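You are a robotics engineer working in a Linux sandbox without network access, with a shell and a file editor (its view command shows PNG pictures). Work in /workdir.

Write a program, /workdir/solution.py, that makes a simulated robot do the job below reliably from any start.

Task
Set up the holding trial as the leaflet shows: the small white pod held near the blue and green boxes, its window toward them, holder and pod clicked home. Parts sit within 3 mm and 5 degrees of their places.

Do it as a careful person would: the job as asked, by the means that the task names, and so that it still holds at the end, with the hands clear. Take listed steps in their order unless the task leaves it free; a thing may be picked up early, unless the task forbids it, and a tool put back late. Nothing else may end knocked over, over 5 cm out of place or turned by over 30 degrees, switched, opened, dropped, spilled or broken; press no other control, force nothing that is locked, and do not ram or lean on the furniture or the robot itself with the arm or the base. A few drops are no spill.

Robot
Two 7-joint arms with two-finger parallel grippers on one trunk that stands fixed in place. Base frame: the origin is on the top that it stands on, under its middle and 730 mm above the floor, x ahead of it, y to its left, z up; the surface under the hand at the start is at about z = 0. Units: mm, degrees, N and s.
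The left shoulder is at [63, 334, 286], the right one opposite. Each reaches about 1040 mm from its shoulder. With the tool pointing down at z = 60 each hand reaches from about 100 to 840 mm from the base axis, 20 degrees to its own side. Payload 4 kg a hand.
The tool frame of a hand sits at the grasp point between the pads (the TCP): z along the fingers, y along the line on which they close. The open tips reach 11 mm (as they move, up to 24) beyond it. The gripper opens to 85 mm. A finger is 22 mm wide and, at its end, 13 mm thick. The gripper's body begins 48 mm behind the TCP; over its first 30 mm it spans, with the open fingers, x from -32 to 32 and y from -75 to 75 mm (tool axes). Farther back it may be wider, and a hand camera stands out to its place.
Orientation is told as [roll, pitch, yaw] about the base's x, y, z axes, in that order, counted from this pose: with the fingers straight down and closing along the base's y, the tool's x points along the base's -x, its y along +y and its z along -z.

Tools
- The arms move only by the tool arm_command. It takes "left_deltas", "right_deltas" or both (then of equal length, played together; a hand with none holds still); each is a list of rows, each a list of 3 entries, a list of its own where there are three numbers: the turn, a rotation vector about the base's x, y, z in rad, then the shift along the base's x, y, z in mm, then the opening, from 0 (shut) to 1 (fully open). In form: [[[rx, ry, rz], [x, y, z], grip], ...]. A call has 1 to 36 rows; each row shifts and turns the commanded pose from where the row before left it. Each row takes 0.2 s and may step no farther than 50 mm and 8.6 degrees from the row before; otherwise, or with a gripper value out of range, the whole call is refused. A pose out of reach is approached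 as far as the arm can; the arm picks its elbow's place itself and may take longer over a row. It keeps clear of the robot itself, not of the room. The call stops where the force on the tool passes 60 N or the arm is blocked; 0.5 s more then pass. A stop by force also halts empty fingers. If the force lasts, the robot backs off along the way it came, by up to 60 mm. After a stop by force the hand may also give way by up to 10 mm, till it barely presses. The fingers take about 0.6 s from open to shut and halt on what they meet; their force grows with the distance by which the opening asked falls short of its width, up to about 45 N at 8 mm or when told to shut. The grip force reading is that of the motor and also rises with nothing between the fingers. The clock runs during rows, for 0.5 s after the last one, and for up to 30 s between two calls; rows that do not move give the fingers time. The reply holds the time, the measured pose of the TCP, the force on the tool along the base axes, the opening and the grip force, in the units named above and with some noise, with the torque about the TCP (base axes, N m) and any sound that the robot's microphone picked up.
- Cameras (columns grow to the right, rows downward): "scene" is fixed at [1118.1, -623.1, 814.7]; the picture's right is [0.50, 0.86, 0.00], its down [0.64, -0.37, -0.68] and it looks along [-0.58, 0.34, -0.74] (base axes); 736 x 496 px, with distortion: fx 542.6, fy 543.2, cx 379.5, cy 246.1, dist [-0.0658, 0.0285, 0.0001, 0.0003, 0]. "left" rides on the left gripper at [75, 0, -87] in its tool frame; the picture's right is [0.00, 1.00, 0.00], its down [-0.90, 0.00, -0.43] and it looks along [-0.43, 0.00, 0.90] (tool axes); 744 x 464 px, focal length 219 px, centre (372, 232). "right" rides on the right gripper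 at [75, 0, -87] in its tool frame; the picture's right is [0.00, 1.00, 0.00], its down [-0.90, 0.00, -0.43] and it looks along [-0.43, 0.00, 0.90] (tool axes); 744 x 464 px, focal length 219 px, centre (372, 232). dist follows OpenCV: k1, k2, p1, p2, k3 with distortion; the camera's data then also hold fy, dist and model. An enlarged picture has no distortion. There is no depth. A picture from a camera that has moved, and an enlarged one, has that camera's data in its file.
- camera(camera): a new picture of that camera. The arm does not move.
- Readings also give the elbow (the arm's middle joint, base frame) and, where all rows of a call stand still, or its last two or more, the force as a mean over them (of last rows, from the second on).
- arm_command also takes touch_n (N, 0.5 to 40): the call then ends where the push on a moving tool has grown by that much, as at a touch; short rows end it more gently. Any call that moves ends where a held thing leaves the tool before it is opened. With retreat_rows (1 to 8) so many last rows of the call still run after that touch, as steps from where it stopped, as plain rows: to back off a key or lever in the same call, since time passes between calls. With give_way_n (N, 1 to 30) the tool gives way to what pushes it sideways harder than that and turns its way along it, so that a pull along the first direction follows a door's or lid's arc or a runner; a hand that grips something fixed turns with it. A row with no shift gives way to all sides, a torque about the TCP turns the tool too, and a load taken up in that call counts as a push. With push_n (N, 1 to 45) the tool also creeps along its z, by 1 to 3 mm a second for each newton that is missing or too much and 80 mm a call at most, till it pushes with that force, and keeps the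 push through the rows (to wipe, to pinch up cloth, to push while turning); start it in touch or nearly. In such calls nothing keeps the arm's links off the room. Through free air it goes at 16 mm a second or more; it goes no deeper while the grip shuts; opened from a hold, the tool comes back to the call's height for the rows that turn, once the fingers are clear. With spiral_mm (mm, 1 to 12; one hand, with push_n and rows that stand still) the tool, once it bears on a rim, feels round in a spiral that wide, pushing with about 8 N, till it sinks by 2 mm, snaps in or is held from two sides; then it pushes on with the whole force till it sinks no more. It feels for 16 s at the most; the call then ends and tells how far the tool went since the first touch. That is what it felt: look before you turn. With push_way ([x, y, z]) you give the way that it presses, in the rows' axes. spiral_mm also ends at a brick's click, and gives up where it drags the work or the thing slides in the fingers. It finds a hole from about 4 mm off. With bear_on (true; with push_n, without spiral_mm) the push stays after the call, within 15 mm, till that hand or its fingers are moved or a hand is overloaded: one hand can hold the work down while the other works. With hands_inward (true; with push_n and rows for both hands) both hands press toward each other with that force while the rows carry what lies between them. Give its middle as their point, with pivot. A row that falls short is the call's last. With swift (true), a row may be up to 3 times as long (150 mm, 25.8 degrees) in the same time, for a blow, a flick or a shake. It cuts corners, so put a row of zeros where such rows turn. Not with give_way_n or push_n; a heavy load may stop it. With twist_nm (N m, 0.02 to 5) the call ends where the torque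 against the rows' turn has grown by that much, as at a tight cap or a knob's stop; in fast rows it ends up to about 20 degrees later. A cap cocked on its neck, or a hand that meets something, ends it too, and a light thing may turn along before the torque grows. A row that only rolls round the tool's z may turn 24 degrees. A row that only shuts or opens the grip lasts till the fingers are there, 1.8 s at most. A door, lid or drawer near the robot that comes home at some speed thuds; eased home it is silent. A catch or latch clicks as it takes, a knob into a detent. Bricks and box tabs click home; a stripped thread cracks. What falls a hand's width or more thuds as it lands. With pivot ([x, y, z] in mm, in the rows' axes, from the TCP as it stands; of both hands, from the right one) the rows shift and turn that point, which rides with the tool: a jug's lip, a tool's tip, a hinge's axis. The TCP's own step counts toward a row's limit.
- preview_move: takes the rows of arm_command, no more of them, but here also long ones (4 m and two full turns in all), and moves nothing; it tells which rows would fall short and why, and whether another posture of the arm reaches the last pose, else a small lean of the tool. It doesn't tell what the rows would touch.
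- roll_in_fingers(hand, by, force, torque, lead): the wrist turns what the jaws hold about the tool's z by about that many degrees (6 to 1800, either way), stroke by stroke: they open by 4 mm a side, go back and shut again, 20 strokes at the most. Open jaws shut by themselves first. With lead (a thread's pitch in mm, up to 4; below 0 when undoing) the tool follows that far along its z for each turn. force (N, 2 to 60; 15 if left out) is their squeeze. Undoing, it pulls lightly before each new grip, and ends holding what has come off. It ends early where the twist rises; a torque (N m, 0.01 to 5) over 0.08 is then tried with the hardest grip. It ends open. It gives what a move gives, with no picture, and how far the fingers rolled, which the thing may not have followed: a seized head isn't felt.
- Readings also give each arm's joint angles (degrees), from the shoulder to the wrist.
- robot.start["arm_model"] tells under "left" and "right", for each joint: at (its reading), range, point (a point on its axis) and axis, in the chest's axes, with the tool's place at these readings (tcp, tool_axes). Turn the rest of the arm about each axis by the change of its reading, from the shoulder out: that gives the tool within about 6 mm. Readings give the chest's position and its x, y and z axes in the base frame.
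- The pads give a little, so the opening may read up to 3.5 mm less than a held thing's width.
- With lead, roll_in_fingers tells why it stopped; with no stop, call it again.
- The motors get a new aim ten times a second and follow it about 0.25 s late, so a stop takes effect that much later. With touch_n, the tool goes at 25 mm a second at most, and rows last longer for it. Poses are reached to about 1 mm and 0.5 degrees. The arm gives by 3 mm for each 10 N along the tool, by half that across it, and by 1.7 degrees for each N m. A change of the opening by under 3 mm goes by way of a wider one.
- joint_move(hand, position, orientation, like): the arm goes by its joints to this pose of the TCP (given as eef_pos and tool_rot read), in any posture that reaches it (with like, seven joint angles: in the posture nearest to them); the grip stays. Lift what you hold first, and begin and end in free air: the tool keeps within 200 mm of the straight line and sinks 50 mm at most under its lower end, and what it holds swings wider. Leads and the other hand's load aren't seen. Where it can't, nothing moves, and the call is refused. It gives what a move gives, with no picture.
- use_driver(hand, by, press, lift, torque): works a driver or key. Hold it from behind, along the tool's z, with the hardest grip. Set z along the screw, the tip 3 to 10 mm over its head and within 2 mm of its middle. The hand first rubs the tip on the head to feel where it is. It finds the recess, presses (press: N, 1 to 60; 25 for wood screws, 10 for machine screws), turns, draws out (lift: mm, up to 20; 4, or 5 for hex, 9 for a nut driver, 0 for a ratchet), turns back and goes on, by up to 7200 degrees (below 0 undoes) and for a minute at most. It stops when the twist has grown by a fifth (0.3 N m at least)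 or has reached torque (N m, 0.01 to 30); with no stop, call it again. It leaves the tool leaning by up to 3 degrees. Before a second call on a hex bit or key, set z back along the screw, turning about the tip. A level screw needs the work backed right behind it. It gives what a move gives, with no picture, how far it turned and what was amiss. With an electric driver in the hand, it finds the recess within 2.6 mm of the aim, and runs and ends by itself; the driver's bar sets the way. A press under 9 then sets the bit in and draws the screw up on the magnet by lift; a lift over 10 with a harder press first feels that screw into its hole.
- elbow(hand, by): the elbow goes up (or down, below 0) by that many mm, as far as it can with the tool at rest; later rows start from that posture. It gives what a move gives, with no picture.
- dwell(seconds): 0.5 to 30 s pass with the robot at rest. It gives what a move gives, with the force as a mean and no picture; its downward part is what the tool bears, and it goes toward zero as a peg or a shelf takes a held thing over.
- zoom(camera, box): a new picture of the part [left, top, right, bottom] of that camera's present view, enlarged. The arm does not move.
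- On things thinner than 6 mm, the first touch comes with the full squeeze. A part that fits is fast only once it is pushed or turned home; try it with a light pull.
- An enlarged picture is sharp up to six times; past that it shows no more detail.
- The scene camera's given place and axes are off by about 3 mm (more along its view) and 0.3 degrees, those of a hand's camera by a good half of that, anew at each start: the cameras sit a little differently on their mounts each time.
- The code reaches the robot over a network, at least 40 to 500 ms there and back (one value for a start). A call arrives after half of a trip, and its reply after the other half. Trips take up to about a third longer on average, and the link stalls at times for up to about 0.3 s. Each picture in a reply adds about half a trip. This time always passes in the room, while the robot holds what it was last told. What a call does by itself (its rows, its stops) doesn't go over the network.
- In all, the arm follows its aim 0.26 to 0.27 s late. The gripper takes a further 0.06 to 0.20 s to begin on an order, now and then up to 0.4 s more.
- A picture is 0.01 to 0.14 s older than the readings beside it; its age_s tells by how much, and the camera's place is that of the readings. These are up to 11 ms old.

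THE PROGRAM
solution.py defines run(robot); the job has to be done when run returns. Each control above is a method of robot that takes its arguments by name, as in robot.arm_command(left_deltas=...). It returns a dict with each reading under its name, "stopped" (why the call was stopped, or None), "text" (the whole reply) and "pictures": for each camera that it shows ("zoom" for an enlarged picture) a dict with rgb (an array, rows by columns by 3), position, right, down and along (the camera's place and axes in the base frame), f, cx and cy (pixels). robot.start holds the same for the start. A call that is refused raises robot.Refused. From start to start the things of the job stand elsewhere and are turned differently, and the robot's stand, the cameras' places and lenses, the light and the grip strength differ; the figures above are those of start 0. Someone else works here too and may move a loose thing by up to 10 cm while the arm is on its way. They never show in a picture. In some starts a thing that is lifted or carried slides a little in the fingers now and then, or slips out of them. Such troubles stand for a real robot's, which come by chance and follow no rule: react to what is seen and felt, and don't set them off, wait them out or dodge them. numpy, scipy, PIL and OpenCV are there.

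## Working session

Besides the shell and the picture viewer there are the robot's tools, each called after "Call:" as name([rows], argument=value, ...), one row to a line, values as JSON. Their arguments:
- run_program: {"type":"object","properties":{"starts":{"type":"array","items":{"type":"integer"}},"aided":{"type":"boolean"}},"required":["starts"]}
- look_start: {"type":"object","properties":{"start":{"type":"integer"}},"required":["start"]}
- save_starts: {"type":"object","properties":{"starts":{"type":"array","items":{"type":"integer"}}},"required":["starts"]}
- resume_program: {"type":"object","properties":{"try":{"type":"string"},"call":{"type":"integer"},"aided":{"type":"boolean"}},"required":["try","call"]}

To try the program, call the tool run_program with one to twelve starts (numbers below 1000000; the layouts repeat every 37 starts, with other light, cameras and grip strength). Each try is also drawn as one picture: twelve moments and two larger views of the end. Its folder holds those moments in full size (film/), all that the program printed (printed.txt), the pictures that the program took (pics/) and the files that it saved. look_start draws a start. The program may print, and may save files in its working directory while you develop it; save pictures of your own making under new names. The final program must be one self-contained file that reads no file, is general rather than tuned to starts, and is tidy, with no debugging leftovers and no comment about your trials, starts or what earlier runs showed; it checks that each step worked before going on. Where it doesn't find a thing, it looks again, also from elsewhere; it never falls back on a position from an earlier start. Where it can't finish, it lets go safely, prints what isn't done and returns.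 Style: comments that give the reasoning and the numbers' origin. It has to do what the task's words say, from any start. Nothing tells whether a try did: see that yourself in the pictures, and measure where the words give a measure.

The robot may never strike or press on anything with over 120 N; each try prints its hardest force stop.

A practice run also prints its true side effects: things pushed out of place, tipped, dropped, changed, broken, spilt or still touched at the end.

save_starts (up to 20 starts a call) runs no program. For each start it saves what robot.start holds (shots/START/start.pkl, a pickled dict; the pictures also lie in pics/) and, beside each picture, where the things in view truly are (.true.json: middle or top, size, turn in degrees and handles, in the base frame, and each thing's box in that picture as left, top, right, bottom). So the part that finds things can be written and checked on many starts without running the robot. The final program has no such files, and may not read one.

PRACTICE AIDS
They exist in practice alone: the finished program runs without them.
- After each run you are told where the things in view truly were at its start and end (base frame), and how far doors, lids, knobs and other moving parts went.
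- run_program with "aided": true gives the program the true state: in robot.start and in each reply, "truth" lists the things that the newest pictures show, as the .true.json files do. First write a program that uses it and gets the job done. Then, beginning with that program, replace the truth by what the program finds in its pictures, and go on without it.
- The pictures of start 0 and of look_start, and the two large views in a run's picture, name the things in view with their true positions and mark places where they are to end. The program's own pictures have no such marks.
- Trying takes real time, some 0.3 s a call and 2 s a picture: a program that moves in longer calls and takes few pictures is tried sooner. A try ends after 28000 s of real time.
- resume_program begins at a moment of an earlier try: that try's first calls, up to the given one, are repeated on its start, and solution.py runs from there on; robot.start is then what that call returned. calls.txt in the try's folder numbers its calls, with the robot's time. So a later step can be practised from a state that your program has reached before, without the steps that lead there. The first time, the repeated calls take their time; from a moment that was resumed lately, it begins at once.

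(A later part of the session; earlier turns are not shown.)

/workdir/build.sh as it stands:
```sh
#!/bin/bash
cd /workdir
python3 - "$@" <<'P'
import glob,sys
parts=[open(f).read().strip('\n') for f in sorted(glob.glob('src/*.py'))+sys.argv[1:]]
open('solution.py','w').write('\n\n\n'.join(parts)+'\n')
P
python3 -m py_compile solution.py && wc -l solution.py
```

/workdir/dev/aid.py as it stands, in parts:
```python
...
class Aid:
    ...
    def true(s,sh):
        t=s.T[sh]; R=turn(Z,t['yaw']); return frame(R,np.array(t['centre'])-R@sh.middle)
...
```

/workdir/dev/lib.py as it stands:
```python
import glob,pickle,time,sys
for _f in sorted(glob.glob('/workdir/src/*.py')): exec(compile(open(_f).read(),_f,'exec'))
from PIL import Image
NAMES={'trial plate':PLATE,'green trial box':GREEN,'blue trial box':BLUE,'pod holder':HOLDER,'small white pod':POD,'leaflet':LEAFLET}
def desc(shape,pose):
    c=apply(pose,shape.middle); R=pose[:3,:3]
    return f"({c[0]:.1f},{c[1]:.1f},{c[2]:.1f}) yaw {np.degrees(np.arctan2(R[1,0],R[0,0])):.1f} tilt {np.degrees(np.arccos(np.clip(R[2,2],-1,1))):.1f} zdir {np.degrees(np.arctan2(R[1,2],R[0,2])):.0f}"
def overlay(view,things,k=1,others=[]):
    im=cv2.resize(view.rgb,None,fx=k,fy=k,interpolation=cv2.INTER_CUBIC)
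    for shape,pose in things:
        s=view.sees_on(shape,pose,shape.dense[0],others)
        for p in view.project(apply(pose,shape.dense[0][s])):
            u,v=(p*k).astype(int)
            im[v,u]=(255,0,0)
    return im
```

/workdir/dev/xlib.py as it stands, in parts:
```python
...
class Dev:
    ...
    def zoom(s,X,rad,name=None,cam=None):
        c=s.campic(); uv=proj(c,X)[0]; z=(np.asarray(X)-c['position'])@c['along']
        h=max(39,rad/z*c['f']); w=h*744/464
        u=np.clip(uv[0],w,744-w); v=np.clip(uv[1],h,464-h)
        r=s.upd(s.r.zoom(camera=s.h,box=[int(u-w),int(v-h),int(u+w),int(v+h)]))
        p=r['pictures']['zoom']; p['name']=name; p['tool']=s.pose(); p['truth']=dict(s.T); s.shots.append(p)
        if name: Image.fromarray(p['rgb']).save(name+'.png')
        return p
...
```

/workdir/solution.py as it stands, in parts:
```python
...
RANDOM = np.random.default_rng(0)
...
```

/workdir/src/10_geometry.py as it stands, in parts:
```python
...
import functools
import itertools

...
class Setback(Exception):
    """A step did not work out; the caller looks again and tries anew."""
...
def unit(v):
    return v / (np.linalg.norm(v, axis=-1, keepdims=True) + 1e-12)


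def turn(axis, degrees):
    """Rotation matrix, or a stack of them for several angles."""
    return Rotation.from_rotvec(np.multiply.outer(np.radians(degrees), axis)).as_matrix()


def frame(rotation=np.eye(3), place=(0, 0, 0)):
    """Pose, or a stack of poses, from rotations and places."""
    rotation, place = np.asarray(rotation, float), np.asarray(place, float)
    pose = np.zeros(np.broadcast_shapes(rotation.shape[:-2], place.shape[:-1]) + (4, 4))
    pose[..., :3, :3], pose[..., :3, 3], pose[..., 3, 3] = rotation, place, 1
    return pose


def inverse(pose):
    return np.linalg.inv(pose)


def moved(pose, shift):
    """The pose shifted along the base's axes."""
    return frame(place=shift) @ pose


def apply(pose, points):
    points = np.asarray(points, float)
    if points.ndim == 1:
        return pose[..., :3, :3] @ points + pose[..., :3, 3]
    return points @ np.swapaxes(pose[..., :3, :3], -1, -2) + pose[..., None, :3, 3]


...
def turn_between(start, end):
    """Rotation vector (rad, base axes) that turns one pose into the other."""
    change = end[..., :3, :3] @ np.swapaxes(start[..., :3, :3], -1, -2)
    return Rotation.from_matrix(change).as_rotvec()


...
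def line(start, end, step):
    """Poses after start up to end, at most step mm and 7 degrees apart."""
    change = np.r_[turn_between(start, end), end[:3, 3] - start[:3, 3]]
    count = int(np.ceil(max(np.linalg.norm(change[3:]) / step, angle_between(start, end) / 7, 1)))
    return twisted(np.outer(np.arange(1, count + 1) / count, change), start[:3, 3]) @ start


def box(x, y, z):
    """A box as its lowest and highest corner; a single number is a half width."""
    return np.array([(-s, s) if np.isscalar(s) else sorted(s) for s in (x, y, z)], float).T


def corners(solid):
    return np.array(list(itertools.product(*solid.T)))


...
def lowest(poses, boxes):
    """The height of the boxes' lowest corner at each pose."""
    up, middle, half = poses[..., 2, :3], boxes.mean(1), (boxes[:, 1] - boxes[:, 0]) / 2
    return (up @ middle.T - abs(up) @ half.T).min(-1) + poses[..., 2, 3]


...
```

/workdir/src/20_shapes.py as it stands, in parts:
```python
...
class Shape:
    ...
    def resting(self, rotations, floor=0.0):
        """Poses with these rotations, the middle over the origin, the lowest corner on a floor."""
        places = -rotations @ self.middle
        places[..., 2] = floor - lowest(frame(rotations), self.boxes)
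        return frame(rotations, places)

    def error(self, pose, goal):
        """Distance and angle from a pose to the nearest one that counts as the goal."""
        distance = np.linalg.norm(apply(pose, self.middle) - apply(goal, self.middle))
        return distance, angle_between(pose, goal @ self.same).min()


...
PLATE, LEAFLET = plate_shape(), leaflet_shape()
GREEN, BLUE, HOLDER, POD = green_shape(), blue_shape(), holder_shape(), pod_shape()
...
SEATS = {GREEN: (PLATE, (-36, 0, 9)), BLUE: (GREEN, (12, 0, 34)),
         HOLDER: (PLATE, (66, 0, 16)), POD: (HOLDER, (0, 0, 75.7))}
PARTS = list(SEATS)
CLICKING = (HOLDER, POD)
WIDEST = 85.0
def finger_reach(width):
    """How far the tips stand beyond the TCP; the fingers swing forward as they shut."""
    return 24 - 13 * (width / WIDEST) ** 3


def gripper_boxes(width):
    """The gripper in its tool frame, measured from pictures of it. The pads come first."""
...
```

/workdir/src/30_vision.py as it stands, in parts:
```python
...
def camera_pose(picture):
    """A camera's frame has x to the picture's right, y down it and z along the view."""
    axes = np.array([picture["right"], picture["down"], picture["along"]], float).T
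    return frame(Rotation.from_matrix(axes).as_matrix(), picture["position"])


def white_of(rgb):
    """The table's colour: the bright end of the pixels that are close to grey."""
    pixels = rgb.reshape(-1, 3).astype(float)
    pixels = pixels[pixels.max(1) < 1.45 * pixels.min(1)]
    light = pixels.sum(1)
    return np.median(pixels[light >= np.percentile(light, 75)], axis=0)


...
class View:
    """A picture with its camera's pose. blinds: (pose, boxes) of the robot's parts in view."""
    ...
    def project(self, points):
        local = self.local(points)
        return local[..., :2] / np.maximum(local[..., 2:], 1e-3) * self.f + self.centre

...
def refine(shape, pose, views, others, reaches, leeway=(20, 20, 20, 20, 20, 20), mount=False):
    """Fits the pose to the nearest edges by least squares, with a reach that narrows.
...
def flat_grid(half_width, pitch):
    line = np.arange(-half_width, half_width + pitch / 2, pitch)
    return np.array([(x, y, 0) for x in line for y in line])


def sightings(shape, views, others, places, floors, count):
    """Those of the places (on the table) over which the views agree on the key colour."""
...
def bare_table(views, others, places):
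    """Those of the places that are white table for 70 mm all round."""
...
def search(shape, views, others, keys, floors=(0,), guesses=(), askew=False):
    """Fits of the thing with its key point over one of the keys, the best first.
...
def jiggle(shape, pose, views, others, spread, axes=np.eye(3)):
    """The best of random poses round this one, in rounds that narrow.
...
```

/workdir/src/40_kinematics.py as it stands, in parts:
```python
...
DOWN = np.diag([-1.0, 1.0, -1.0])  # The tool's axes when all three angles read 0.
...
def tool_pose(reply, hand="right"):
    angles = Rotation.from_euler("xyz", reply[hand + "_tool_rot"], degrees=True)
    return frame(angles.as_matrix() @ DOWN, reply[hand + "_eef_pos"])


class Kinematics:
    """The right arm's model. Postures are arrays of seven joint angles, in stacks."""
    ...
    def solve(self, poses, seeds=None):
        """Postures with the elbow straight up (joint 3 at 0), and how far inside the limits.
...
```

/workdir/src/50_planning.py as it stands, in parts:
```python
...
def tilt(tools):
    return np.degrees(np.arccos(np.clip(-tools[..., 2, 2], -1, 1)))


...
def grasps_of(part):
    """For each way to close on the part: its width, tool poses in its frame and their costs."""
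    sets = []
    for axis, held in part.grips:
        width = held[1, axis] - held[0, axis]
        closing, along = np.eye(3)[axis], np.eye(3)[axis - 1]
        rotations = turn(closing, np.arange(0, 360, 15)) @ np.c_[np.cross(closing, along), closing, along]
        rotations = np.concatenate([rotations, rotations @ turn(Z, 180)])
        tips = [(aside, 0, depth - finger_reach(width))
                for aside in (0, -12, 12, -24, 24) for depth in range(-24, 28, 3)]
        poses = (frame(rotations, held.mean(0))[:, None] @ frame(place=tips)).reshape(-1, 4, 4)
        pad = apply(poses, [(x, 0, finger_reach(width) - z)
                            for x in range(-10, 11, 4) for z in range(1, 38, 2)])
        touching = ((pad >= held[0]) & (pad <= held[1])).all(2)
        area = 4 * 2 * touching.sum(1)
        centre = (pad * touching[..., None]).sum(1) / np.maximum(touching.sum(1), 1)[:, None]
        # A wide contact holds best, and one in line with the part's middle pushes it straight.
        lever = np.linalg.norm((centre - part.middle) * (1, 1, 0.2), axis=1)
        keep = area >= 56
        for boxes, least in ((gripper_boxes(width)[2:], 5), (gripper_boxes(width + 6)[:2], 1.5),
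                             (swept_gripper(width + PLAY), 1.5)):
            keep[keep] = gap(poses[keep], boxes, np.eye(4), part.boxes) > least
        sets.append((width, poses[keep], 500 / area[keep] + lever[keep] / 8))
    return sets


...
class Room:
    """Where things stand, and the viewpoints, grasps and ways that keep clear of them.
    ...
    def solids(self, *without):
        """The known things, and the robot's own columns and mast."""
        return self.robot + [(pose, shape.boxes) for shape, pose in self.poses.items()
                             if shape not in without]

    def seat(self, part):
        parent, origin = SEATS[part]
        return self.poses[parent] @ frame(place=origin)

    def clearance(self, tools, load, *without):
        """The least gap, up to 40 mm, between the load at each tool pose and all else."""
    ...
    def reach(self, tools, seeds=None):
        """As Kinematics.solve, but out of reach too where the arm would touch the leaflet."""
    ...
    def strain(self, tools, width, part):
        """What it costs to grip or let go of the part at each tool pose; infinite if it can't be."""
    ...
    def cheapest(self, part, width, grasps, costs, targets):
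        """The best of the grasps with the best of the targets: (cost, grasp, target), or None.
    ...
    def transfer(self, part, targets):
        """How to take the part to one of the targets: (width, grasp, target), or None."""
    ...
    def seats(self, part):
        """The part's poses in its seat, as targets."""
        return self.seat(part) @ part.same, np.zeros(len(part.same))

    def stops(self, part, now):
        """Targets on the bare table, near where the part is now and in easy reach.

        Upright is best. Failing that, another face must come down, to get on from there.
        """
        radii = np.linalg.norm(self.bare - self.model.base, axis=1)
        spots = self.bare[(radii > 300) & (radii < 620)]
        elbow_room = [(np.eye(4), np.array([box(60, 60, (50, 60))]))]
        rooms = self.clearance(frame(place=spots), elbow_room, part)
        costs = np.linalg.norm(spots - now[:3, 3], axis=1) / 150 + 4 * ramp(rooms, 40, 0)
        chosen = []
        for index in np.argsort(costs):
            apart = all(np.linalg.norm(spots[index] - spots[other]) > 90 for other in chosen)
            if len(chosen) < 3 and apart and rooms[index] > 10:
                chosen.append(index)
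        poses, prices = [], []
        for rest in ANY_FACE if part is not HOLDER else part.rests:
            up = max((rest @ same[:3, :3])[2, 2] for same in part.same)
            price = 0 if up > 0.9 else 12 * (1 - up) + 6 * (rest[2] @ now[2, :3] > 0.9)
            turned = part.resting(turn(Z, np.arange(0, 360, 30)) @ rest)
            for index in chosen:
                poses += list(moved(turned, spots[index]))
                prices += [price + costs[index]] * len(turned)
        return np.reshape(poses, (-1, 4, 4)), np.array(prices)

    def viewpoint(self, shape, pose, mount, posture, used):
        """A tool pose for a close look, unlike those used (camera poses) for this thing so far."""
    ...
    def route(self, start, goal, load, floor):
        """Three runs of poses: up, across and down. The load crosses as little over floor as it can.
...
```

```bash
cd /workdir && cat > src/60_arm.py <<'E'
# --------------------------------------------------------------------------------- arm

MOST_ROWS = 36


def row(start, end, opening):
    return [turn_between(start, end).tolist(), (end[:3, 3] - start[:3, 3]).tolist(), opening]


class Arm:
    """Drives the right arm and takes pictures with its camera."""

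    def __init__(self, robot):
        self.robot, self.reply, self.model = robot, robot.start, Kinematics(robot.start)
        # Rows add to the commanded pose, about which the tool wanders by up to 1 mm.
        self.aim, self.opening = self.pose, WIDEST
        self.wide = robot.start["pictures"]["right"]
        self.mount = inverse(self.pose) @ camera_pose(self.wide)
        self.white = None
        self.snapped = False  # Whether a catch was last heard to take rather than to let go.

    @property
    def pose(self):
        return tool_pose(self.reply)

    @property
    def posture(self):
        return np.array(self.reply["right_joint angles"])

    @property
    def width(self):
        return self.reply["right_width"]

    def call(self, control, **arguments):
        """Uses one of the robot's moves. Returns why it was stopped, or None."""
        try:
            self.reply = getattr(self.robot, control)(**arguments)
        except self.robot.Refused as refusal:
            raise Setback(f"{control} was refused: {refusal}") from None
        for sound in re.findall("snap|pop", str(self.reply.get("heard"))):
            self.snapped = sound == "snap"
        if self.reply["stopped"]:
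            self.aim = self.pose
        return self.reply["stopped"]

    def run_rows(self, poses, **options):
        """One row to each of the poses. Returns why they were stopped, or None."""
        for first in range(0, len(poses), MOST_ROWS):
            path = [self.aim, *poses[first:first + MOST_ROWS]]
            rows = [row(a, b, self.opening / WIDEST) for a, b in itertools.pairwise(path)]
            self.aim = path[-1]
            if stopped := self.call("arm_command", right_deltas=rows, **options):
                return stopped

    def follow(self, *runs):
        """Goes through runs of poses in free air, at up to 140 mm a second."""
        poses = [self.aim]
        for run in runs:
            for pose in run:
                poses += list(line(poses[-1], pose, 28))
            poses.append(poses[-1])  # The arm is a row late; without a pause it cuts the corner.
        if stopped := self.run_rows(poses[1:]):
            raise Setback(stopped)
        if np.linalg.norm(self.pose[:3, 3] - self.aim[:3, 3]) > 8:
            self.aim = self.pose
            raise Setback("the arm fell short")

    def feel(self, goal, force):
        """Goes straight to the goal, and tells whether a touch of that force ended it."""
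        return bool(self.run_rows(line(self.aim, goal, 4), touch_n=force))

    def press_home(self, force):
        """Feels round for the hole that is below the held part, and pushes it down into that."""
        self.run_rows([self.aim] * 3, push_n=force, push_way=[0, 0, -1], spiral_mm=3)
        self.aim = self.pose

    def open_to(self, width):
        self.opening = min(width, WIDEST)
        self.run_rows([self.aim])

    def take_posture(self, tool):
        """Goes to the pose by the joints, with the elbow straight up as the plans assume."""
        angles = Rotation.from_matrix(tool[:3, :3] @ DOWN).as_euler("xyz", degrees=True)
        self.aim = tool
        if stopped := self.call("joint_move", hand="right", position=tool[:3, 3].tolist(),
                                orientation=angles.tolist(),
                                like=self.model.solve(tool[None])[0][0].tolist()):
            raise Setback(stopped)

    def make_room(self):
        """Lifts both hands above the leaflet, and parks the left one before its own column."""
        left = tool_pose(self.reply, "left")
        parked = frame(left[:3, :3], self.model.base * (1, -1, 1) + (360, -30, 350))
        raised = moved(self.aim, max(350 - self.aim[2, 3], 0) * Z)
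        count = len(line(left, parked, 40)) + 3
        rows = [[[0, 0, 0], ((end - start)[:3, 3] / count).tolist(), 1]
                for start, end in ((left, parked), (self.aim, raised))]
        self.aim = raised
        self.call("arm_command", left_deltas=rows[:1] * count, right_deltas=rows[1:] * count)

    def look(self, points=None):
        """A view from the hand at rest: the whole picture, or enlarged to hold the points."""
        self.call("dwell", seconds=0.5)
        tool = self.pose
        camera = tool @ self.mount
        if points is None:
            picture = self.robot.camera(camera="right")["pictures"]["right"]
            self.white = white_of(picture["rgb"])
        else:
            whole = View(self.wide, camera, None)
            pixels = np.clip(whole.project(points), 0, whole.size)
            share = np.clip((np.ptp(pixels, axis=0) / whole.size).max(), 1 / 6, 1)  # Sharp to 6x.
            half = share * whole.size / 2
            middle = np.clip((pixels.min(0) + pixels.max(0)) / 2, half, whole.size - half)
            part = np.r_[middle - half, middle + half].round().astype(int).tolist()
            picture = self.robot.zoom(camera="right", box=part)["pictures"]["zoom"]
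        # The camera doesn't see itself or its bracket, the gripper's last two boxes.
        return View(picture, camera, self.white, [(tool, gripper_boxes(self.width)[:-2])])
E
sed -i 's/^import itertools/import itertools\nimport re/' src/10_geometry.py
cat > src/70_job.py <<'E'
# --------------------------------------------------------------------------------- job

THERE = 0.25  # The least match at which a thing counts as seen.
DECIDED = 60  # The lead in evidence, as mm of edge, that settles which way round a part is.
SEATED = (2.0, 3.0)  # mm and degrees: inside the task's 3 and 5 by more than a fit errs.

# Rounds of overview poses: the bearing from the arm's column, the distance from it, and the
# way that the picture's top points (0 is outward). The fingers hide its lower half, and
# turned sideways it spans the whole reach.
OVERVIEWS = [[(-45, 400, 90), (-10, 400, 90), (15, 400, -90), (60, 400, -90)],
             [(75, 330, -90), (30, 300, 0), (-15, 330, 0), (-30, 480, -90), (-70, 330, 90)],
             [(-30, 500, 90), (0, 520, -60), (30, 450, 120), (50, 330, 90)]]


def around(shape, pose, margin):
    """The corners of a thing's box, widened by the margin."""
    return apply(pose, corners(shape.bounds + [[-margin], [margin]]))


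class Job:
    """The steps of the job, each of which checks its result or raises a Setback."""

    def __init__(self, robot):
        self.arm = Arm(robot)
        self.room = Room(self.arm.model)
        self.poses = self.room.poses
        self.leads = {part: [] for part in PARTS}  # Other poses at which the overview saw it.
        self.clicked = set()
        self.calibrated = False
        # The part in the hand, its pose in the tool frame, and its width between the fingers.
        self.held, self.hold, self.span = None, None, None

    # Getting about

    def load(self):
        if self.held:
            return [(np.eye(4), gripper_boxes(self.span)), (self.hold, self.held.boxes)]
        return [(np.eye(4), gripper_boxes(self.arm.opening))]

    def travel(self, goal):
        up, across, down = self.room.route(self.arm.aim, goal, self.load(),
                                           25 if self.held else HEADROOM)
        if self.held:
            self.arm.follow(up, across, down)
            self.check_grip()
        else:
            self.arm.follow(up, across)
            # Rows let the elbow drift and leave the aim uncertain; this puts both right.
            self.arm.take_posture(across[-1])
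            if across[-1][2, 3] > goal[2, 3]:
                self.arm.follow(down)

    def check_grip(self):
        # The pads give, so the opening may read up to 3.5 mm less than the part's width.
        if not -4 < self.arm.width - self.span < 3:
            raise Setback(f"the {self.held.name} is not between the fingers")

    # Looking

    def close_view(self, shape, pose, views):
        """A view of a thing from close by, from another side than the views so far."""
        self.arm.opening = WIDEST
        self.travel(self.room.viewpoint(shape, pose, self.arm.mount, self.arm.posture,
                                        [view.camera for view in views]))
        return self.arm.look(around(shape, pose, 14))

    def overview(self, stage=0):
        """Looks over the table from high up, and finds all that is not where it was."""
        views = []
        self.arm.opening = WIDEST
        for bearing, distance, heading in OVERVIEWS[stage]:
            eye = self.arm.model.base + turn(Z, bearing) @ (distance, 0, 465)
            tool = frame(turn(Z, bearing + heading) @ DOWNWARD, eye) @ inverse(self.arm.mount)
            (self.travel if self.poses else self.arm.take_posture)(tool)
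            views.append(self.arm.look())
        places = self.arm.model.base + (350, 50, 0) + flat_grid(640, 8)
        for shape, pose in list(self.poses.items()):
            if Fit(shape, pose, views, self.room.solids(shape)).match < THERE:
                del self.poses[shape]
        # Later rounds also try for a part that has landed on the plate or on the green box.
        floors = [(0,), (0, 15.5), (0, 15.5, 51)][stage]
        for shape in [PLATE, LEAFLET] + PARTS:
            if shape not in self.poses:
                self.spot(shape, views, places, floors if shape in PARTS else (0,))
        if PLATE not in self.poses:
            raise Setback("the plate is not to be seen")
        self.room.bare = bare_table(views, self.room.solids(), places[::5])

    def spot(self, shape, views, places, floors):
        """Searches overviews for a thing. It takes the best fit, and keeps the others as leads."""
        others = self.room.solids()
        keys = sightings(shape, views, others, places, floors, 7 if shape is POD else 4)
        found = []
        for fit in search(shape, views, others, keys, floors):
            if fit.match > THERE and all(shape.error(fit.pose, pose)[0] > 30 for pose in found):
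                found.append(fit.pose)
        if found:
            self.poses[shape], self.leads[shape] = found[0], found[1:3]

    def calibrate(self):
        """Fits the camera's true place on the hand, and the plate's pose, from four sides."""
        views = []
        for _ in range(4):
            views.append(self.close_view(PLATE, self.poses[PLATE], views))
        others = self.room.solids(PLATE)
        # The plate lies flat on the surface that the base frame starts from.
        pose = self.poses[PLATE]
        pose = frame(turn(Z, np.degrees(np.arctan2(pose[1, 0], pose[0, 0]))), pose[:3, 3] * (1, 1, 0))
        pose, correction = refine(PLATE, pose, views, others, (7, 5, 3, 2, 1.2, 1.2, 0.8, 0.8),
                                  (0.05, 0.05, 3, 10, 10, 0.1), mount=True)
        if Fit(PLATE, pose, views, others).match < 2 * THERE:
            del self.poses[PLATE]
            raise Setback("the plate is not where it seemed to be")
        self.poses[PLATE], self.calibrated = pose, True
        self.arm.mount = self.arm.mount @ correction

    def examine(self, part, pose):
        """The part's exact pose if it is near this one, else None.

        It is looked at from two sides, and from more till it is clear which way round it is.
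        """
        others, views = self.room.solids(part), []
        while len(views) < 4:
            views.append(self.close_view(part, pose, views))
            if len(views) < 2:
                continue
            keys = [apply(pose, part.key_point)]
            floors = {0, max(0, round(lowest(pose, part.boxes)))}
            fits = search(part, views, others, keys, floors, [pose])
            if fits and THERE / 2 < fits[0].match < 1.6 * THERE:
                fits = search(part, views, others, keys, floors, [fits[0].pose], askew=True)
            if not fits or fits[0].match < THERE:
                return None
            best, pose = fits[0], fits[0].pose
            rivals = [fit.evidence for fit in fits if part.error(fit.pose, pose)[1] > 30]
            if best.in_view > 0.7 and best.evidence > max(rivals, default=0) + DECIDED:
                break
        return pose

    def find(self, part):
        """Makes sure of the part's pose, with new overviews if it is not where it was."""
        for stage in range(len(OVERVIEWS) + 1):
            while part in self.poses:
                pose = self.examine(part, self.poses[part])
                if pose is not None:
                    self.poses[part], self.leads[part] = pose, []
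                    return
                del self.poses[part]
                if self.leads[part]:
                    self.poses[part] = self.leads[part].pop(0)
            if stage < len(OVERVIEWS):
                self.overview(stage)
        raise Setback(f"the {part.name} is not to be found")

    def confirm(self, shape, pose, view, leeway):
        """Takes the pose as fitted to the view, if that shows the thing within a few mm of it."""
        others = self.room.solids(shape)
        if self.held:
            others.append((self.arm.pose @ self.hold, self.held.boxes))
        fitted = refine(shape, pose, [view], others, (3, 2, 1.2, 0.8), leeway)
        if Fit(shape, fitted, [view], others).match < THERE or shape.error(fitted, pose)[0] > 4:
            raise Setback(f"the {shape.name} is not where it should be")
        self.poses[shape] = fitted

    def measure_hold(self):
        """Fits the held part's pose in the hand. The flat pads let it slide and pivot only."""
        self.check_grip()
        part = self.held
        view = self.arm.look(around(part, self.arm.pose @ self.hold, 12))
        tool, others = self.arm.pose, self.room.solids()
        closing = abs(self.hold[1, :3]) > 0.9
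        leeway = np.r_[np.where(closing, 10, 0.4), np.where(closing, 0.5, 10)]
        guesses = [tool @ self.hold]
        for size in (1, 1, 3, 3):
            spread = (0, 4 * size, 0, 3 * size, 0, 3 * size)
            guesses.append(jiggle(part, guesses[0], [view], others, spread, tool[:3, :3]))
        fits = [Fit(part, refine(part, guess, [view], others, (2, 1.2, 0.8, 0.6), leeway),
                    [view], others) for guess in guesses]
        best = max(fits, key=lambda fit: fit.evidence)
        self.check_grip()
        if best.match < THERE:
            raise Setback(f"the {part.name} can't be made out in the hand")
        self.hold = inverse(tool) @ best.pose

    # Handling

    def pick(self, part, width, grasp):
        self.arm.opening = min(width + PLAY, WIDEST)
        self.travel(self.poses[part] @ grasp @ BACK)
        # Someone may have moved it while the arm was on its way.
        view = self.arm.look(around(part, self.poses[part], 10))
        self.confirm(part, self.poses[part], view, (0.5, 0.5, 1, 1, 1, 0.4))
        self.arm.follow([self.poses[part] @ grasp @ BACK])
        if self.arm.feel(self.poses[part] @ grasp, 6):
            raise Setback(f"the fingers met something on their way round the {part.name}")
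        self.held, self.hold, self.span = part, inverse(grasp), width
        self.arm.open_to(0)
        self.check_grip()
        del self.poses[part]
        self.clicked.discard(part)
        self.arm.snapped = False
        self.arm.follow([moved(self.arm.aim, LIFT * Z)])
        self.measure_hold()

    def bring_down(self, target):
        """Carries the held part over the target and lowers it till it touches."""
        part = self.held
        heights = np.arange(20, 80, 5)
        clear = self.room.clearance(moved(target, np.outer(heights, Z)), [(np.eye(4), part.boxes)])
        above = moved(target, heights[np.argmax(clear >= min(14, clear.max()))] * Z)
        self.travel(above @ inverse(self.hold))
        self.measure_hold()  # It may have slid on the way.
        tool = target @ inverse(self.hold)
        if np.isinf(self.room.strain(tool[None], self.span, part)[0]):
            raise Setback(f"the {part.name} has slid too far in the fingers")
        self.arm.follow([above @ inverse(self.hold)])
        self.arm.feel(moved(tool, -3 * Z), 3)
        self.check_grip()

    def release(self):
        part, self.poses[self.held] = self.held, self.arm.pose @ self.hold
        self.arm.open_to(self.span + PLAY)
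        self.held = None
        self.arm.follow([self.arm.aim @ BACK])
        return part

    def insert(self, target):
        """Seats the held part, lets go and looks whether it sits right."""
        part, parent = self.held, SEATS[self.held][0]
        for _ in range(4):
            self.bring_down(target)
            self.arm.press_home(20 if part in CLICKING else 8)
            if part in CLICKING and not self.arm.snapped and self.height_over(target) < 8:
                self.arm.press_home(32)
            self.measure_hold()
            if abs(self.height_over(target)) < SEATED[0] and (part not in CLICKING or self.arm.snapped):
                break
            self.arm.follow([moved(self.arm.aim, LIFT * Z)])
        else:
            raise Setback(f"the {part.name} doesn't go into the {parent.name}")
        self.release()
        if part in CLICKING and self.arm.snapped:
            self.clicked.add(part)
        view = self.arm.look(around(part, target, 10))
        self.confirm(part, target, view, (0.5, 0.5, 1, 1, 1, 0.4))

    def height_over(self, target):
        return (self.arm.pose @ self.hold)[2, 3] - target[2, 3]

    def step(self, part):
        """Takes the part to its seat or, if no grasp does for both, to a stop on the way."""
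        self.find(part)
        plan = self.room.transfer(part, self.room.seats(part))
        if plan:
            self.pick(part, *plan[:2])
            self.insert(plan[2])
            return
        plan = self.room.transfer(part, self.room.stops(part, self.poses[part]))
        if not plan:
            raise Setback(f"the {part.name} can't be gripped where it is")
        self.pick(part, *plan[:2])
        self.bring_down(plan[2])
        self.release()

    def free_hand(self):
        """After a setback: sets down what is still held, and draws the hand back."""
        part = self.held
        if part and -4 < self.arm.width - self.span < 3 and part not in self.poses:
            stops = self.room.stops(part, self.arm.pose @ self.hold)
            plan = self.room.cheapest(part, self.span, inverse(self.hold)[None], [0], stops)
            self.bring_down(plan[2])
            self.release()
        elif part:
            self.held = None
            self.arm.open_to(self.span + PLAY)
            self.arm.feel(self.arm.aim @ BACK, 10)

    def done(self, part):
        parent = SEATS[part][0]
        if part not in self.poses or parent not in self.poses:
            return False
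        if parent in PARTS and not self.done(parent) or part in CLICKING and part not in self.clicked:
            return False
        return np.less(part.error(self.poses[part], self.room.seat(part)), SEATED).all()

    def undone(self):
        return [part for part in PARTS if not self.done(part)]

    def finish(self):
        self.arm.make_room()
        fresh = False
        for attempt in range(24):
            try:
                self.free_hand()
                if not fresh:
                    self.overview(0 if PLATE in self.poses else attempt % len(OVERVIEWS))
                    fresh = True
                if not self.calibrated:
                    self.calibrate()
                if self.undone():
                    self.step(self.undone()[0])
                else:
                    return
            except Setback as setback:
                print("Setback:", setback)
                fresh = False


def run(robot):
    job = Job(robot)
    job.finish()
    for part in job.undone():
        print(f"Not done: the {part.name} is not home in the {SEATS[part][0].name}.")
E
cat > dev/trace.py <<'E'
import pickle, time, traceback
NAMES={'trial plate':PLATE,'green trial box':GREEN,'blue trial box':BLUE,'pod holder':HOLDER,'small white pod':POD,'leaflet':LEAFLET}
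LOG=open('log.txt','w'); STATE=dict(job=None,truth={},n=0,calls=0); VIEWS=[]
def log(*a):
    j=STATE['job']; print(f"{j.arm.reply['t']:6.1f} c{STATE['calls']}" if j else '',*a,file=LOG,flush=True)
def desc(shape,pose):
    if pose is None: return 'None'
    c=apply(pose,shape.middle); R=pose[:3,:3]
    return f"({c[0]:.1f},{c[1]:.1f},{c[2]:.1f}) y{np.degrees(np.arctan2(R[1,0],R[0,0])):.1f} t{np.degrees(np.arccos(np.clip(R[2,2],-1,1))):.1f}"
def tr(shape):
    t=STATE['truth'].get(shape); return f"T{tuple(int(x) for x in t['centre'])} y{t['yaw']:.0f} t{t['tilt']}" if t else ''
def wrap(owner,name,before=None,after=None):
    f=getattr(owner,name) if not isinstance(owner,dict) else owner[name]
    def g(*a,**k):
        if before: before(*a,**k)
        t0=time.time()
        try: r=f(*a,**k)
        except Setback as e:
            if not getattr(e,'told',0): e.told=1; log('!! SETBACK in',name,':',e)
            raise
        if after: after(r,time.time()-t0,*a,**k)
        return r
    if isinstance(owner,dict): owner[name]=g
    else: setattr(owner,name,g)
class Spy:
    def __init__(s,robot): s.r=robot; s.start=robot.start; s.Refused=robot.Refused
    def __getattr__(s,n):
        def f(**k):
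            STATE['calls']+=1
            r=getattr(s.r,n)(**k)
            for t in r.get('truth',[]):
                if t['name'] in NAMES: STATE['truth'][NAMES[t['name']]]=t
            if r.get('stopped') or r.get('heard'):
                log('   ',n,{a:b for a,b in k.items() if 'deltas' not in a and a!='push_way'},'heard',r.get('heard'),str(r['stopped'])[:100].replace('(right hand)',''),r.get('right_eef_pos'),'w',r.get('right_width'),r.get('the right tool went since the first touch',''))
            if n=='joint_move':
                d=np.round(np.array(k['like'])-STATE['job'].arm.posture)
                if abs(d).max()>15: log('    posture fix',d)
            if n in('zoom','camera'): STATE['pic']=list(r['pictures'].values())[0]
            return r
        return f
def _look(v,dt,arm,*a):
    v.id=len(VIEWS); j=STATE['job']
    p=dict(STATE['pic']); p['rgb']=cv2.imencode('.png',p['rgb'])[1]
    VIEWS.append(dict(pic=p,tool=arm.pose,mount=arm.mount,white=arm.white,width=arm.width,poses={k.name:x for k,x in j.poses.items()},held=j.held and j.held.name,hold=j.hold,truth={k.name:t for k,t in STATE['truth'].items()},call=STATE['calls']))
wrap(Arm,'look',after=_look)
def _search(r,dt,shape,views,others,keys,*a,**k):
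    if not r: log('  search',shape.name,'nothing',len(keys),'keys',tr(shape)); return
    b=r[0]; riv=[f for f in r if shape.error(f.pose,b.pose)[1]>30 or shape.error(f.pose,b.pose)[0]>25]
    log(f"  search {shape.name[:5]} v{[v.id for v in views]} m{b.match:.2f} e{b.evidence:.0f} iv{b.in_view:.1f}",desc(shape,b.pose),tr(shape),f"rival m{riv[0].match:.2f} e{riv[0].evidence:.0f}" if riv else '',k or '',f'{dt:.0f}s')
wrap(globals(),'search',after=_search)
def _conf(r,dt,job,shape,pose,view,*a):
    f=Fit(shape,job.poses[shape],[view],job.room.solids(shape)); log(f'  confirm {shape.name[:5]} v{view.id} m{f.match:.2f} iv{f.in_view:.2f} moved',np.round(shape.error(job.poses[shape],pose),1),desc(shape,job.poses[shape]),tr(shape))
wrap(Job,'confirm',after=_conf)
def _mh0(job): STATE['hold']=job.hold
def _mh(r,dt,job):
    d=job.hold@inverse(STATE['hold']); m=job.held.middle
    p=VIEWS[-1]['pic']; v=View(dict(p,rgb=cv2.imdecode(p['rgb'],1)),job.arm.pose@job.arm.mount,job.arm.white,[(job.arm.pose,gripper_boxes(job.arm.width)[:-2])])
    f=Fit(job.held,job.arm.pose@job.hold,[v],job.room.solids())
    log(f'  hold v{len(VIEWS)-1} m{f.match:.2f} change',np.round(apply(job.hold,m)-apply(STATE['hold'],m),1),np.round(np.degrees(turn_between(STATE['hold'],job.hold)),1),desc(job.held,job.arm.pose@job.hold),tr(job.held),f'{dt:.0f}s')
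wrap(Job,'measure_hold',_mh0,_mh)
wrap(Job,'calibrate',after=lambda r,dt,job: log('calibrated',np.round(job.arm.mount[:3,3],2),desc(PLATE,job.poses[PLATE]),tr(PLATE)))
wrap(Job,'overview',before=lambda job,*a: log('overview',a))
wrap(Job,'step',before=lambda job,part: log('STEP',part.name))
for n in ('pick','insert','bring_down','travel','free_hand','find','check_grip'): wrap(Job,n)
def _tf(r,dt,room,part,targets):
    if r is None: log('  transfer: none',len(targets[0]),f'{dt:.0f}s'); return
    w,g,t=r; log(f'  transfer w{w:.0f} tilt {tilt(room.poses[part]@g):.0f}->{tilt(t@g):.0f} tip',np.round(apply(g,finger_reach(w)*Z)),'to',desc(part,t),'q',np.round(room.model.solve(np.array([room.poses[part]@g,t@g]))[0]).astype(int).tolist(),f'{dt:.0f}s')
wrap(Room,'transfer',after=_tf)
_init=Job.__init__
def _ji(s,robot): _init(s,Spy(robot)); STATE['job']=s
Job.__init__=_ji
_run=run
def run(robot):
    t0=time.time()
    try: _run(robot)
    except Exception: log(traceback.format_exc()); raise
    finally:
        log('END undone',[p.name for p in STATE['job'].undone()],f'real {time.time()-t0:.0f}s, cpu {time.process_time():.0f}s, pics {len(VIEWS)}')
        pickle.dump(dict(views=VIEWS,start={k:v for k,v in robot.start.items() if k!='pictures'}),open('views.pkl','wb'))
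E
./build.sh dev/trace.py
cat > dev/p1.py <<'E'
exec(open('/workdir/dev/lib.py').read())
import json
def layout(s):
    st=pickle.load(open(f'/workdir/shots/{s}/start.pkl','rb')); th={}
    for c in ['scene','left','right']:
        for t in json.load(open(f'/workdir/shots/{s}/pics/000_{c}.true.json'))['things']:
            if t['name'] in NAMES: th[NAMES[t['name']]]=t
    room=Room(Kinematics(st))
    th.setdefault(PLATE,dict(centre=[590,-357,17],yaw=135,tilt=0))
    for sh,t in th.items():
        R=turn(Z,t['yaw']); c=np.array(t['centre'],float)
        if sh is LEAFLET: room.poses[sh]=frame(R,c*(1,1,0))@frame(turn(X,-60)@turn(Z,180),(0,96,0)) if 0 else frame(turn(Z,t['yaw'])@turn(X,60),c*(1,1,0)+R@(0,-96,0)); continue
        if t['tilt']>45: R=R@turn(Y if s%2 else X,90) @np.eye(3); R=turn(Z,0 if s%2 else 90)@R
        room.poses[sh]=moved(sh.resting(R[None],max(0,t.get('foot_top_z',[0])[0]))[0],c*(1,1,0))
    g=flat_grid(600,20)+(400,-300,0); u=g[:,0]+g[:,1]
    room.bare=g[(u<350)&(u>0)] if s!=9 else g[(g[:,0]<330)&(g[:,1]>-580)]
    return st,room
if __name__=='__main__':
  for s in map(int,sys.argv[1:]):
    st,room=layout(s); out=f'{s:2d}'; t0=time.time()
    mount=inverse(tool_pose(st))@camera_pose(st['pictures']['right'])
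    aim=frame(DOWN,(400,-100,350))
    for part in PARTS:
      out+=f' | {part.name[0]}'
      for k in range(3):
        try:
            used=[]
            for i in range(2):
                t=room.viewpoint(part,room.poses[part],mount,room.model.solve(aim[None])[0][0],used); used.append(t@mount)
                room.route(aim,t,[(np.eye(4),gripper_boxes(85))],HEADROOM); aim=t
            plan=room.transfer(part,room.seats(part)); direct=bool(plan)
            plan=plan or room.transfer(part,room.stops(part,room.poses[part]))
            if not plan: out+=' NONE'; room.poses[part]=room.seat(part); break
            w,g,t=plan; pick=room.poses[part]@g
            out+=f" {'' if direct else 'STOP '}w{w:.0f} {tilt(pick):.0f}>{tilt(t@g):.0f} z{apply(g,finger_reach(w)*Z)[2]:.0f}"
            room.route(aim,pick@BACK,[(np.eye(4),gripper_boxes(w+PLAY))],HEADROOM)
            del room.poses[part]
            r=room.route(moved(pick,LIFT*Z),moved(t,(55 if part is POD else 35)*Z)@g,[(np.eye(4),gripper_boxes(w)),(inverse(g),part.boxes)],25)
            out+=f' h{lowest(r[1]@inverse(g),part.boxes).max():.0f}'
            room.poses[part]=t; aim=t@g@BACK
            if direct: break
        except Setback as e: out+=f' !!{e}'; room.poses[part]=room.seat(part); break
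    print(out,f'{time.time()-t0:.0f}s',flush=True)
E
python3 - <<'E'
exec(open('/workdir/dev/lib.py').read())
for p in PARTS:
    t=time.time(); print(p.name,[(w,len(g),round(c.min(),2)) for w,g,c in grasps_of(p)],round(time.time()-t,1))
E
export OMP_NUM_THREADS=1; (python3 dev/p1.py $(seq 0 17) > /tmp/a.txt 2>&1 &) ; python3 dev/p1.py $(seq 18 23) $(seq 25 36) > /tmp/b.txt 2>&1; sleep 10; cat /tmp/a.txt /tmp/b.txt
```

```text
1534 solution.py
green box [(np.float64(28.4), 10, np.float64(8.72)), (np.float64(56.0), 1472, np.float64(0.84)), (np.float64(42.0), 1304, np.float64(3.94))] 0.5
blue box [(np.float64(50.0), 1844, np.float64(1.05)), (np.float64(44.0), 1780, np.float64(1.05)), (np.float64(62.0), 1952, np.float64(1.53))] 0.2
holder [(np.float64(35.0), 842, np.float64(1.74)), (np.float64(45.0), 1036, np.float64(1.52))] 0.3
pod [(np.float64(28.0), 1862, np.float64(1.01)), (np.float64(38.0), 1780, np.float64(0.73))] 0.2
 0 | g w56 0>0 z18 h44 | b w50 0>0 z31 h78 | h w35 45>45 z70 h70 | p STOP w28 0>0 z28 h55 STOP w28 30>60 z28 h55 w38 0>0 z28 h175 7s
 1 | g w56 0>0 z18 h45 | b w50 0>0 z31 h78 | h w45 0>0 z68 h70 | p w38 0>0 z28 h175 4s
 2 | g STOP w56 30>30 z32 h45 w56 0>0 z27 h45 | b w50 0>0 z31 h78 | h w45 0>0 z68 h70 | p w38 0>0 z28 h175 5s
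 3 | g w56 0>0 z18 h45 | b w50 0>0 z31 h78 | h w45 0>0 z68 h70 | p STOP w38 45>45 z33 h100 w38 0>0 z28 h175 5s
 4 | g w56 15>15 z21 h44 | b w50 0>0 z31 h78 | h w45 0>0 z68 h70 | p w38 0>0 z28 h175 4s
 5 | g w56 15>15 z21 h45 | b w50 0>0 z31 h78 | h w45 0>0 z68 h70 | p STOP w38 30>60 z32 h55 w38 0>0 z28 h175 5s
 6 | g w56 0>0 z18 h44 | b w50 0>0 z31 h78 | h w45 0>0 z68 h70 | p w38 0>0 z28 h175 4s
 7 | g w28 15>15 z38 h44 | b w50 15>15 z34 h78 | h w45 0>0 z68 h70 | p w38 0>0 z28 h175 4s
 8 | g w56 0>0 z18 h44 | b w50 0>0 z31 h78 | h w45 0>0 z68 h70 | p w38 0>0 z28 h175 5s
 9 | g w56 30>30 z22 h44 | b w50 15>15 z34 h78 | h STOP w35 30>30 z80 h35 w35 15>15 z83 h70 | p w38 15>15 z35 h175 4s
10 | g w56 15>15 z21 h44 | b w50 0>0 z31 h78 | h w45 0>0 z68 h70 | p w38 0>0 z28 h175 4s
11 | g w56 15>15 z21 h44 | b w50 0>0 z31 h78 | h w45 0>0 z68 h70 | p w38 0>0 z28 h175 4s
12 | g w56 0>0 z18 h44 | b w50 0>0 z31 h78 | h w45 15>15 z69 h70 | p w38 0>0 z28 h175 4s
13 | g w56 15>15 z21 h45 | b w50 0>0 z31 h78 | h w45 60>30 z68 h71 | p w38 0>0 z28 h175 4s
14 | g w56 0>0 z18 h44 | b w50 0>0 z31 h78 | h w35 15>15 z80 h70 | p w38 0>0 z28 h175 4s
15 | g w56 0>0 z18 h44 | b w50 0>0 z31 h78 | h w45 15>15 z69 h70 | p w38 0>0 z28 h175 4s
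16 | g w56 0>0 z18 h44 | b w44 0>0 z31 h78 | h w45 0>0 z68 h70 | p w38 0>0 z28 h175 4s
17 | g w56 0>0 z18 h44 | b w50 0>0 z31 h78 | h w45 0>0 z68 h70 | p w38 0>0 z28 h175 4s
18 | g w56 0>0 z18 h44 | b w50 0>0 z31 h78 | h w35 45>45 z70 h73 | p w38 0>0 z28 h175 5s
19 | g w56 0>0 z18 h45 | b w50 0>0 z31 h78 | h w45 0>0 z68 h70 | p w38 0>0 z28 h175 5s
20 | g w56 0>0 z18 h44 | b w50 0>0 z31 h78 | h w35 30>30 z80 h70 | p w38 0>0 z28 h175 4s
21 | g w56 0>0 z18 h44 | b w44 0>0 z31 h78 | h w45 0>0 z68 h70 | p w38 0>0 z28 h175 4s
22 | g w56 0>0 z18 h45 | b w50 0>0 z31 h78 | h w45 15>15 z69 h70 | p w38 0>0 z28 h175 4s
23 | g w56 0>0 z18 h44 | b w50 15>15 z34 h78 | h w45 0>0 z68 h70 | p w38 0>0 z28 h175 4s
25 | g w56 0>0 z18 h44 | b w44 15>15 z37 h78 | h w45 0>0 z68 h70 | p w38 0>0 z28 h175 3s
26 | g w56 0>0 z18 h44 | b w50 0>0 z31 h78 | h w45 15>15 z72 h70 | p w38 0>0 z28 h175 5s
27 | g w56 15>15 z21 h45 | b w50 0>0 z31 h78 | h w45 15>15 z72 h70 | p w38 0>0 z28 h175 4s
28 | g NONE | b w50 0>0 z31 h78 | h w35 45>45 z70 h71 | p w38 0>0 z28 h175 4s
29 | g w56 0>0 z18 h44 | b w50 0>0 z31 h78 | h w45 0>0 z68 h70 | p w38 0>0 z28 h175 4s
30 | g w56 15>15 z21 h70 | b w50 0>0 z31 h78 | h w45 0>0 z68 h70 | p STOP w28 0>0 z16 h55 w28 45>45 z48 h175 5s
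31 | g w28 15>15 z38 h44 | b w50 30>30 z42 h78 | h STOP w45 0>0 z80 h35 STOP w45 0>0 z80 h35 STOP w45 0>0 z80 h35 | p STOP w28 0>0 z28 h55 STOP w28 0>0 z28 h55 w38 45>45 z33 h70 8s
32 | g w56 0>0 z18 h44 | b w50 0>0 z31 h78 | h w45 30>30 z68 h70 | p w38 0>0 z28 h175 4s
33 | g w56 0>0 z18 h44 | b w44 15>15 z37 h78 | h STOP w45 30>60 z70 h78 w45 0>0 z68 h70 | p w38 0>0 z28 h175 5s
34 | g w56 0>0 z18 h44 | b w50 0>0 z31 h78 | h w45 0>0 z68 h70 | p w28 0>0 z46 h175 4s
35 | g w56 0>0 z18 h70 | b w50 0>0 z31 h78 | h w45 0>0 z68 h70 | p w38 0>0 z28 h175 4s
36 | g w56 15>15 z21 h44 | b w50 0>0 z31 h78 | h w45 0>0 z68 h70 | p w38 0>0 z28 h175 4s
```

```bash
cd /workdir && python3 - <<'E'
p='src/50_planning.py'; s=open(p).read()
s=s.replace('''        rotations = turn(closing, np.arange(0, 360, 15)) @ np.c_[np.cross(closing, along), closing, along]
        rotations = np.concatenate([rotations, rotations @ turn(Z, 180)])
        tips = [(aside, 0, depth - finger_reach(width))
                for aside in (0, -12, 12, -24, 24) for depth in range(-24, 28, 3)]
''','''        square = np.c_[np.cross(closing, along), closing, along]
        rotations = turn(closing, np.arange(0, 360, 10)) @ square
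        rotations = np.concatenate([rotations, rotations @ turn(Z, 180)])
        deepest = 0.6 * np.delete(held[1] - held[0], axis).min()
        tips = [(aside, 0, depth - finger_reach(width))
                for aside in (0, -10, 10, -22, 22) for depth in np.linspace(-deepest, deepest, 13)]
''')
s=s.replace('''            for index in chosen:
                poses += list(moved(turned, spots[index]))
                prices += [price + costs[index]] * len(turned)
''','''            for index in chosen:
                # The wrist leans easily to the sides, so a part should lie across the arm's reach.
                lengthwise = abs(turned[:, :3, 2] @ unit(spots[index] - self.model.base))
                poses += list(moved(turned, spots[index]))
                prices += list(price + costs[index] + 4 * lengthwise + RANDOM.random(len(turned)))
''')
open(p,'w').write(s)
E
export OMP_NUM_THREADS=1; (python3 dev/p1.py 0 2 3 5 7 9 > /tmp/a.txt 2>&1 &) ; python3 dev/p1.py 13 28 30 31 33 34 > /tmp/b.txt 2>&1; sleep 5; cat /tmp/a.txt /tmp/b.txt; ./build.sh dev/trace.py
```

```text
 0 | g w56 0>0 z17 h44 | b w50 0>0 z31 h78 | h w35 50>40 z76 h70 | p STOP w28 0>0 z28 h55 w28 30>60 z53 h175 7s
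 2 | g w28 20>20 z40 h44 | b w50 0>0 z31 h78 | h w45 0>0 z71 h70 | p w38 0>0 z28 h175 5s
 3 | g w56 0>0 z17 h45 | b w50 0>0 z31 h78 | h w45 0>0 z71 h70 | p STOP w38 50>40 z33 h135 w38 0>0 z28 h175 7s
 5 | g w56 10>10 z21 h45 | b w50 0>0 z31 h78 | h w45 0>0 z71 h70 | p STOP w38 50>40 z22 h55 w38 0>0 z28 h175 6s
 7 | g w28 0>0 z36 h44 | b w50 10>10 z35 h78 | h w45 0>0 z71 h70 | p w38 0>0 z28 h175 5s
 9 | g w56 40>40 z31 h44 | b w50 20>20 z35 h78 | h STOP w35 30>30 z79 h35 w35 10>10 z82 h70 | p w38 10>10 z41 h175 5s
13 | g w56 10>10 z21 h44 | b w50 0>0 z31 h78 | h w45 60>30 z71 h71 | p w38 0>0 z28 h175 6s
28 | g w28 20>20 z39 h44 | b w50 0>0 z31 h78 | h w35 40>50 z69 h71 | p w38 0>0 z28 h175 5s
30 | g w56 10>10 z21 h44 | b w50 0>0 z31 h78 | h w45 0>0 z71 h70 | p STOP w28 0>0 z18 h55 w28 30>60 z53 h175 6s
31 | g w28 20>20 z39 h44 | b w50 20>20 z43 h100 | h STOP w45 0>0 z80 h35 w45 60>30 z71 h71 | p w38 0>0 z28 h175 5s
33 | g w56 0>0 z17 h44 | b w44 10>10 z36 h78 | h STOP w45 30>60 z72 h78 w45 0>0 z71 h70 | p w38 0>0 z28 h175 6s
34 | g w56 0>0 z17 h44 | b w50 0>0 z31 h78 | h w45 0>0 z71 h70 | p w28 0>0 z48 h175 6s
1538 solution.py
```

Call:
run_program(starts=[29], aided=true)

```text
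start 29: the program ran to its end; ended at 674 s after 277 calls; force stops 0; side effects: none; picture: runs/014_start29/film.png
truly, at the start (base frame, mm): green trial box middle [767.0, -441.0, 21.0], turned 51.0 degrees; blue trial box middle [685.0, -519.0, 31.0], turned 44.0 degrees; pod holder middle [351.0, -187.0, 61.0], turned -61.0 degrees; small white pod middle [569.0, -158.0, 30.0], turned 166.0 degrees; leaflet middle [410.0, -538.0, 133.0], turned 138.0 degrees; trial plate middle [590.0, -357.0, 17.0], turned 135.0 degrees; parts mat middle [431.0, -206.0, 2.0], turned 118.0 degrees
truly, at the end (base frame, mm): green trial box middle [615.0, -383.0, 30.0], turned 135.0 degrees; blue trial box middle [606.0, -374.0, 74.0], turned 135.0 degrees; pod holder middle [545.0, -311.0, 73.0], turned 135.0 degrees; small white pod middle [547.0, -311.0, 123.0], turned 135.0 degrees; trial plate middle [590.0, -357.0, 17.0], turned 135.0 degrees; parts mat middle [431.0, -206.0, 2.0], turned 118.0 degrees; leaflet middle [410.0, -538.0, 133.0], turned 138.0 degrees
Setback: the arm fell short
Setback: the arm fell short
```

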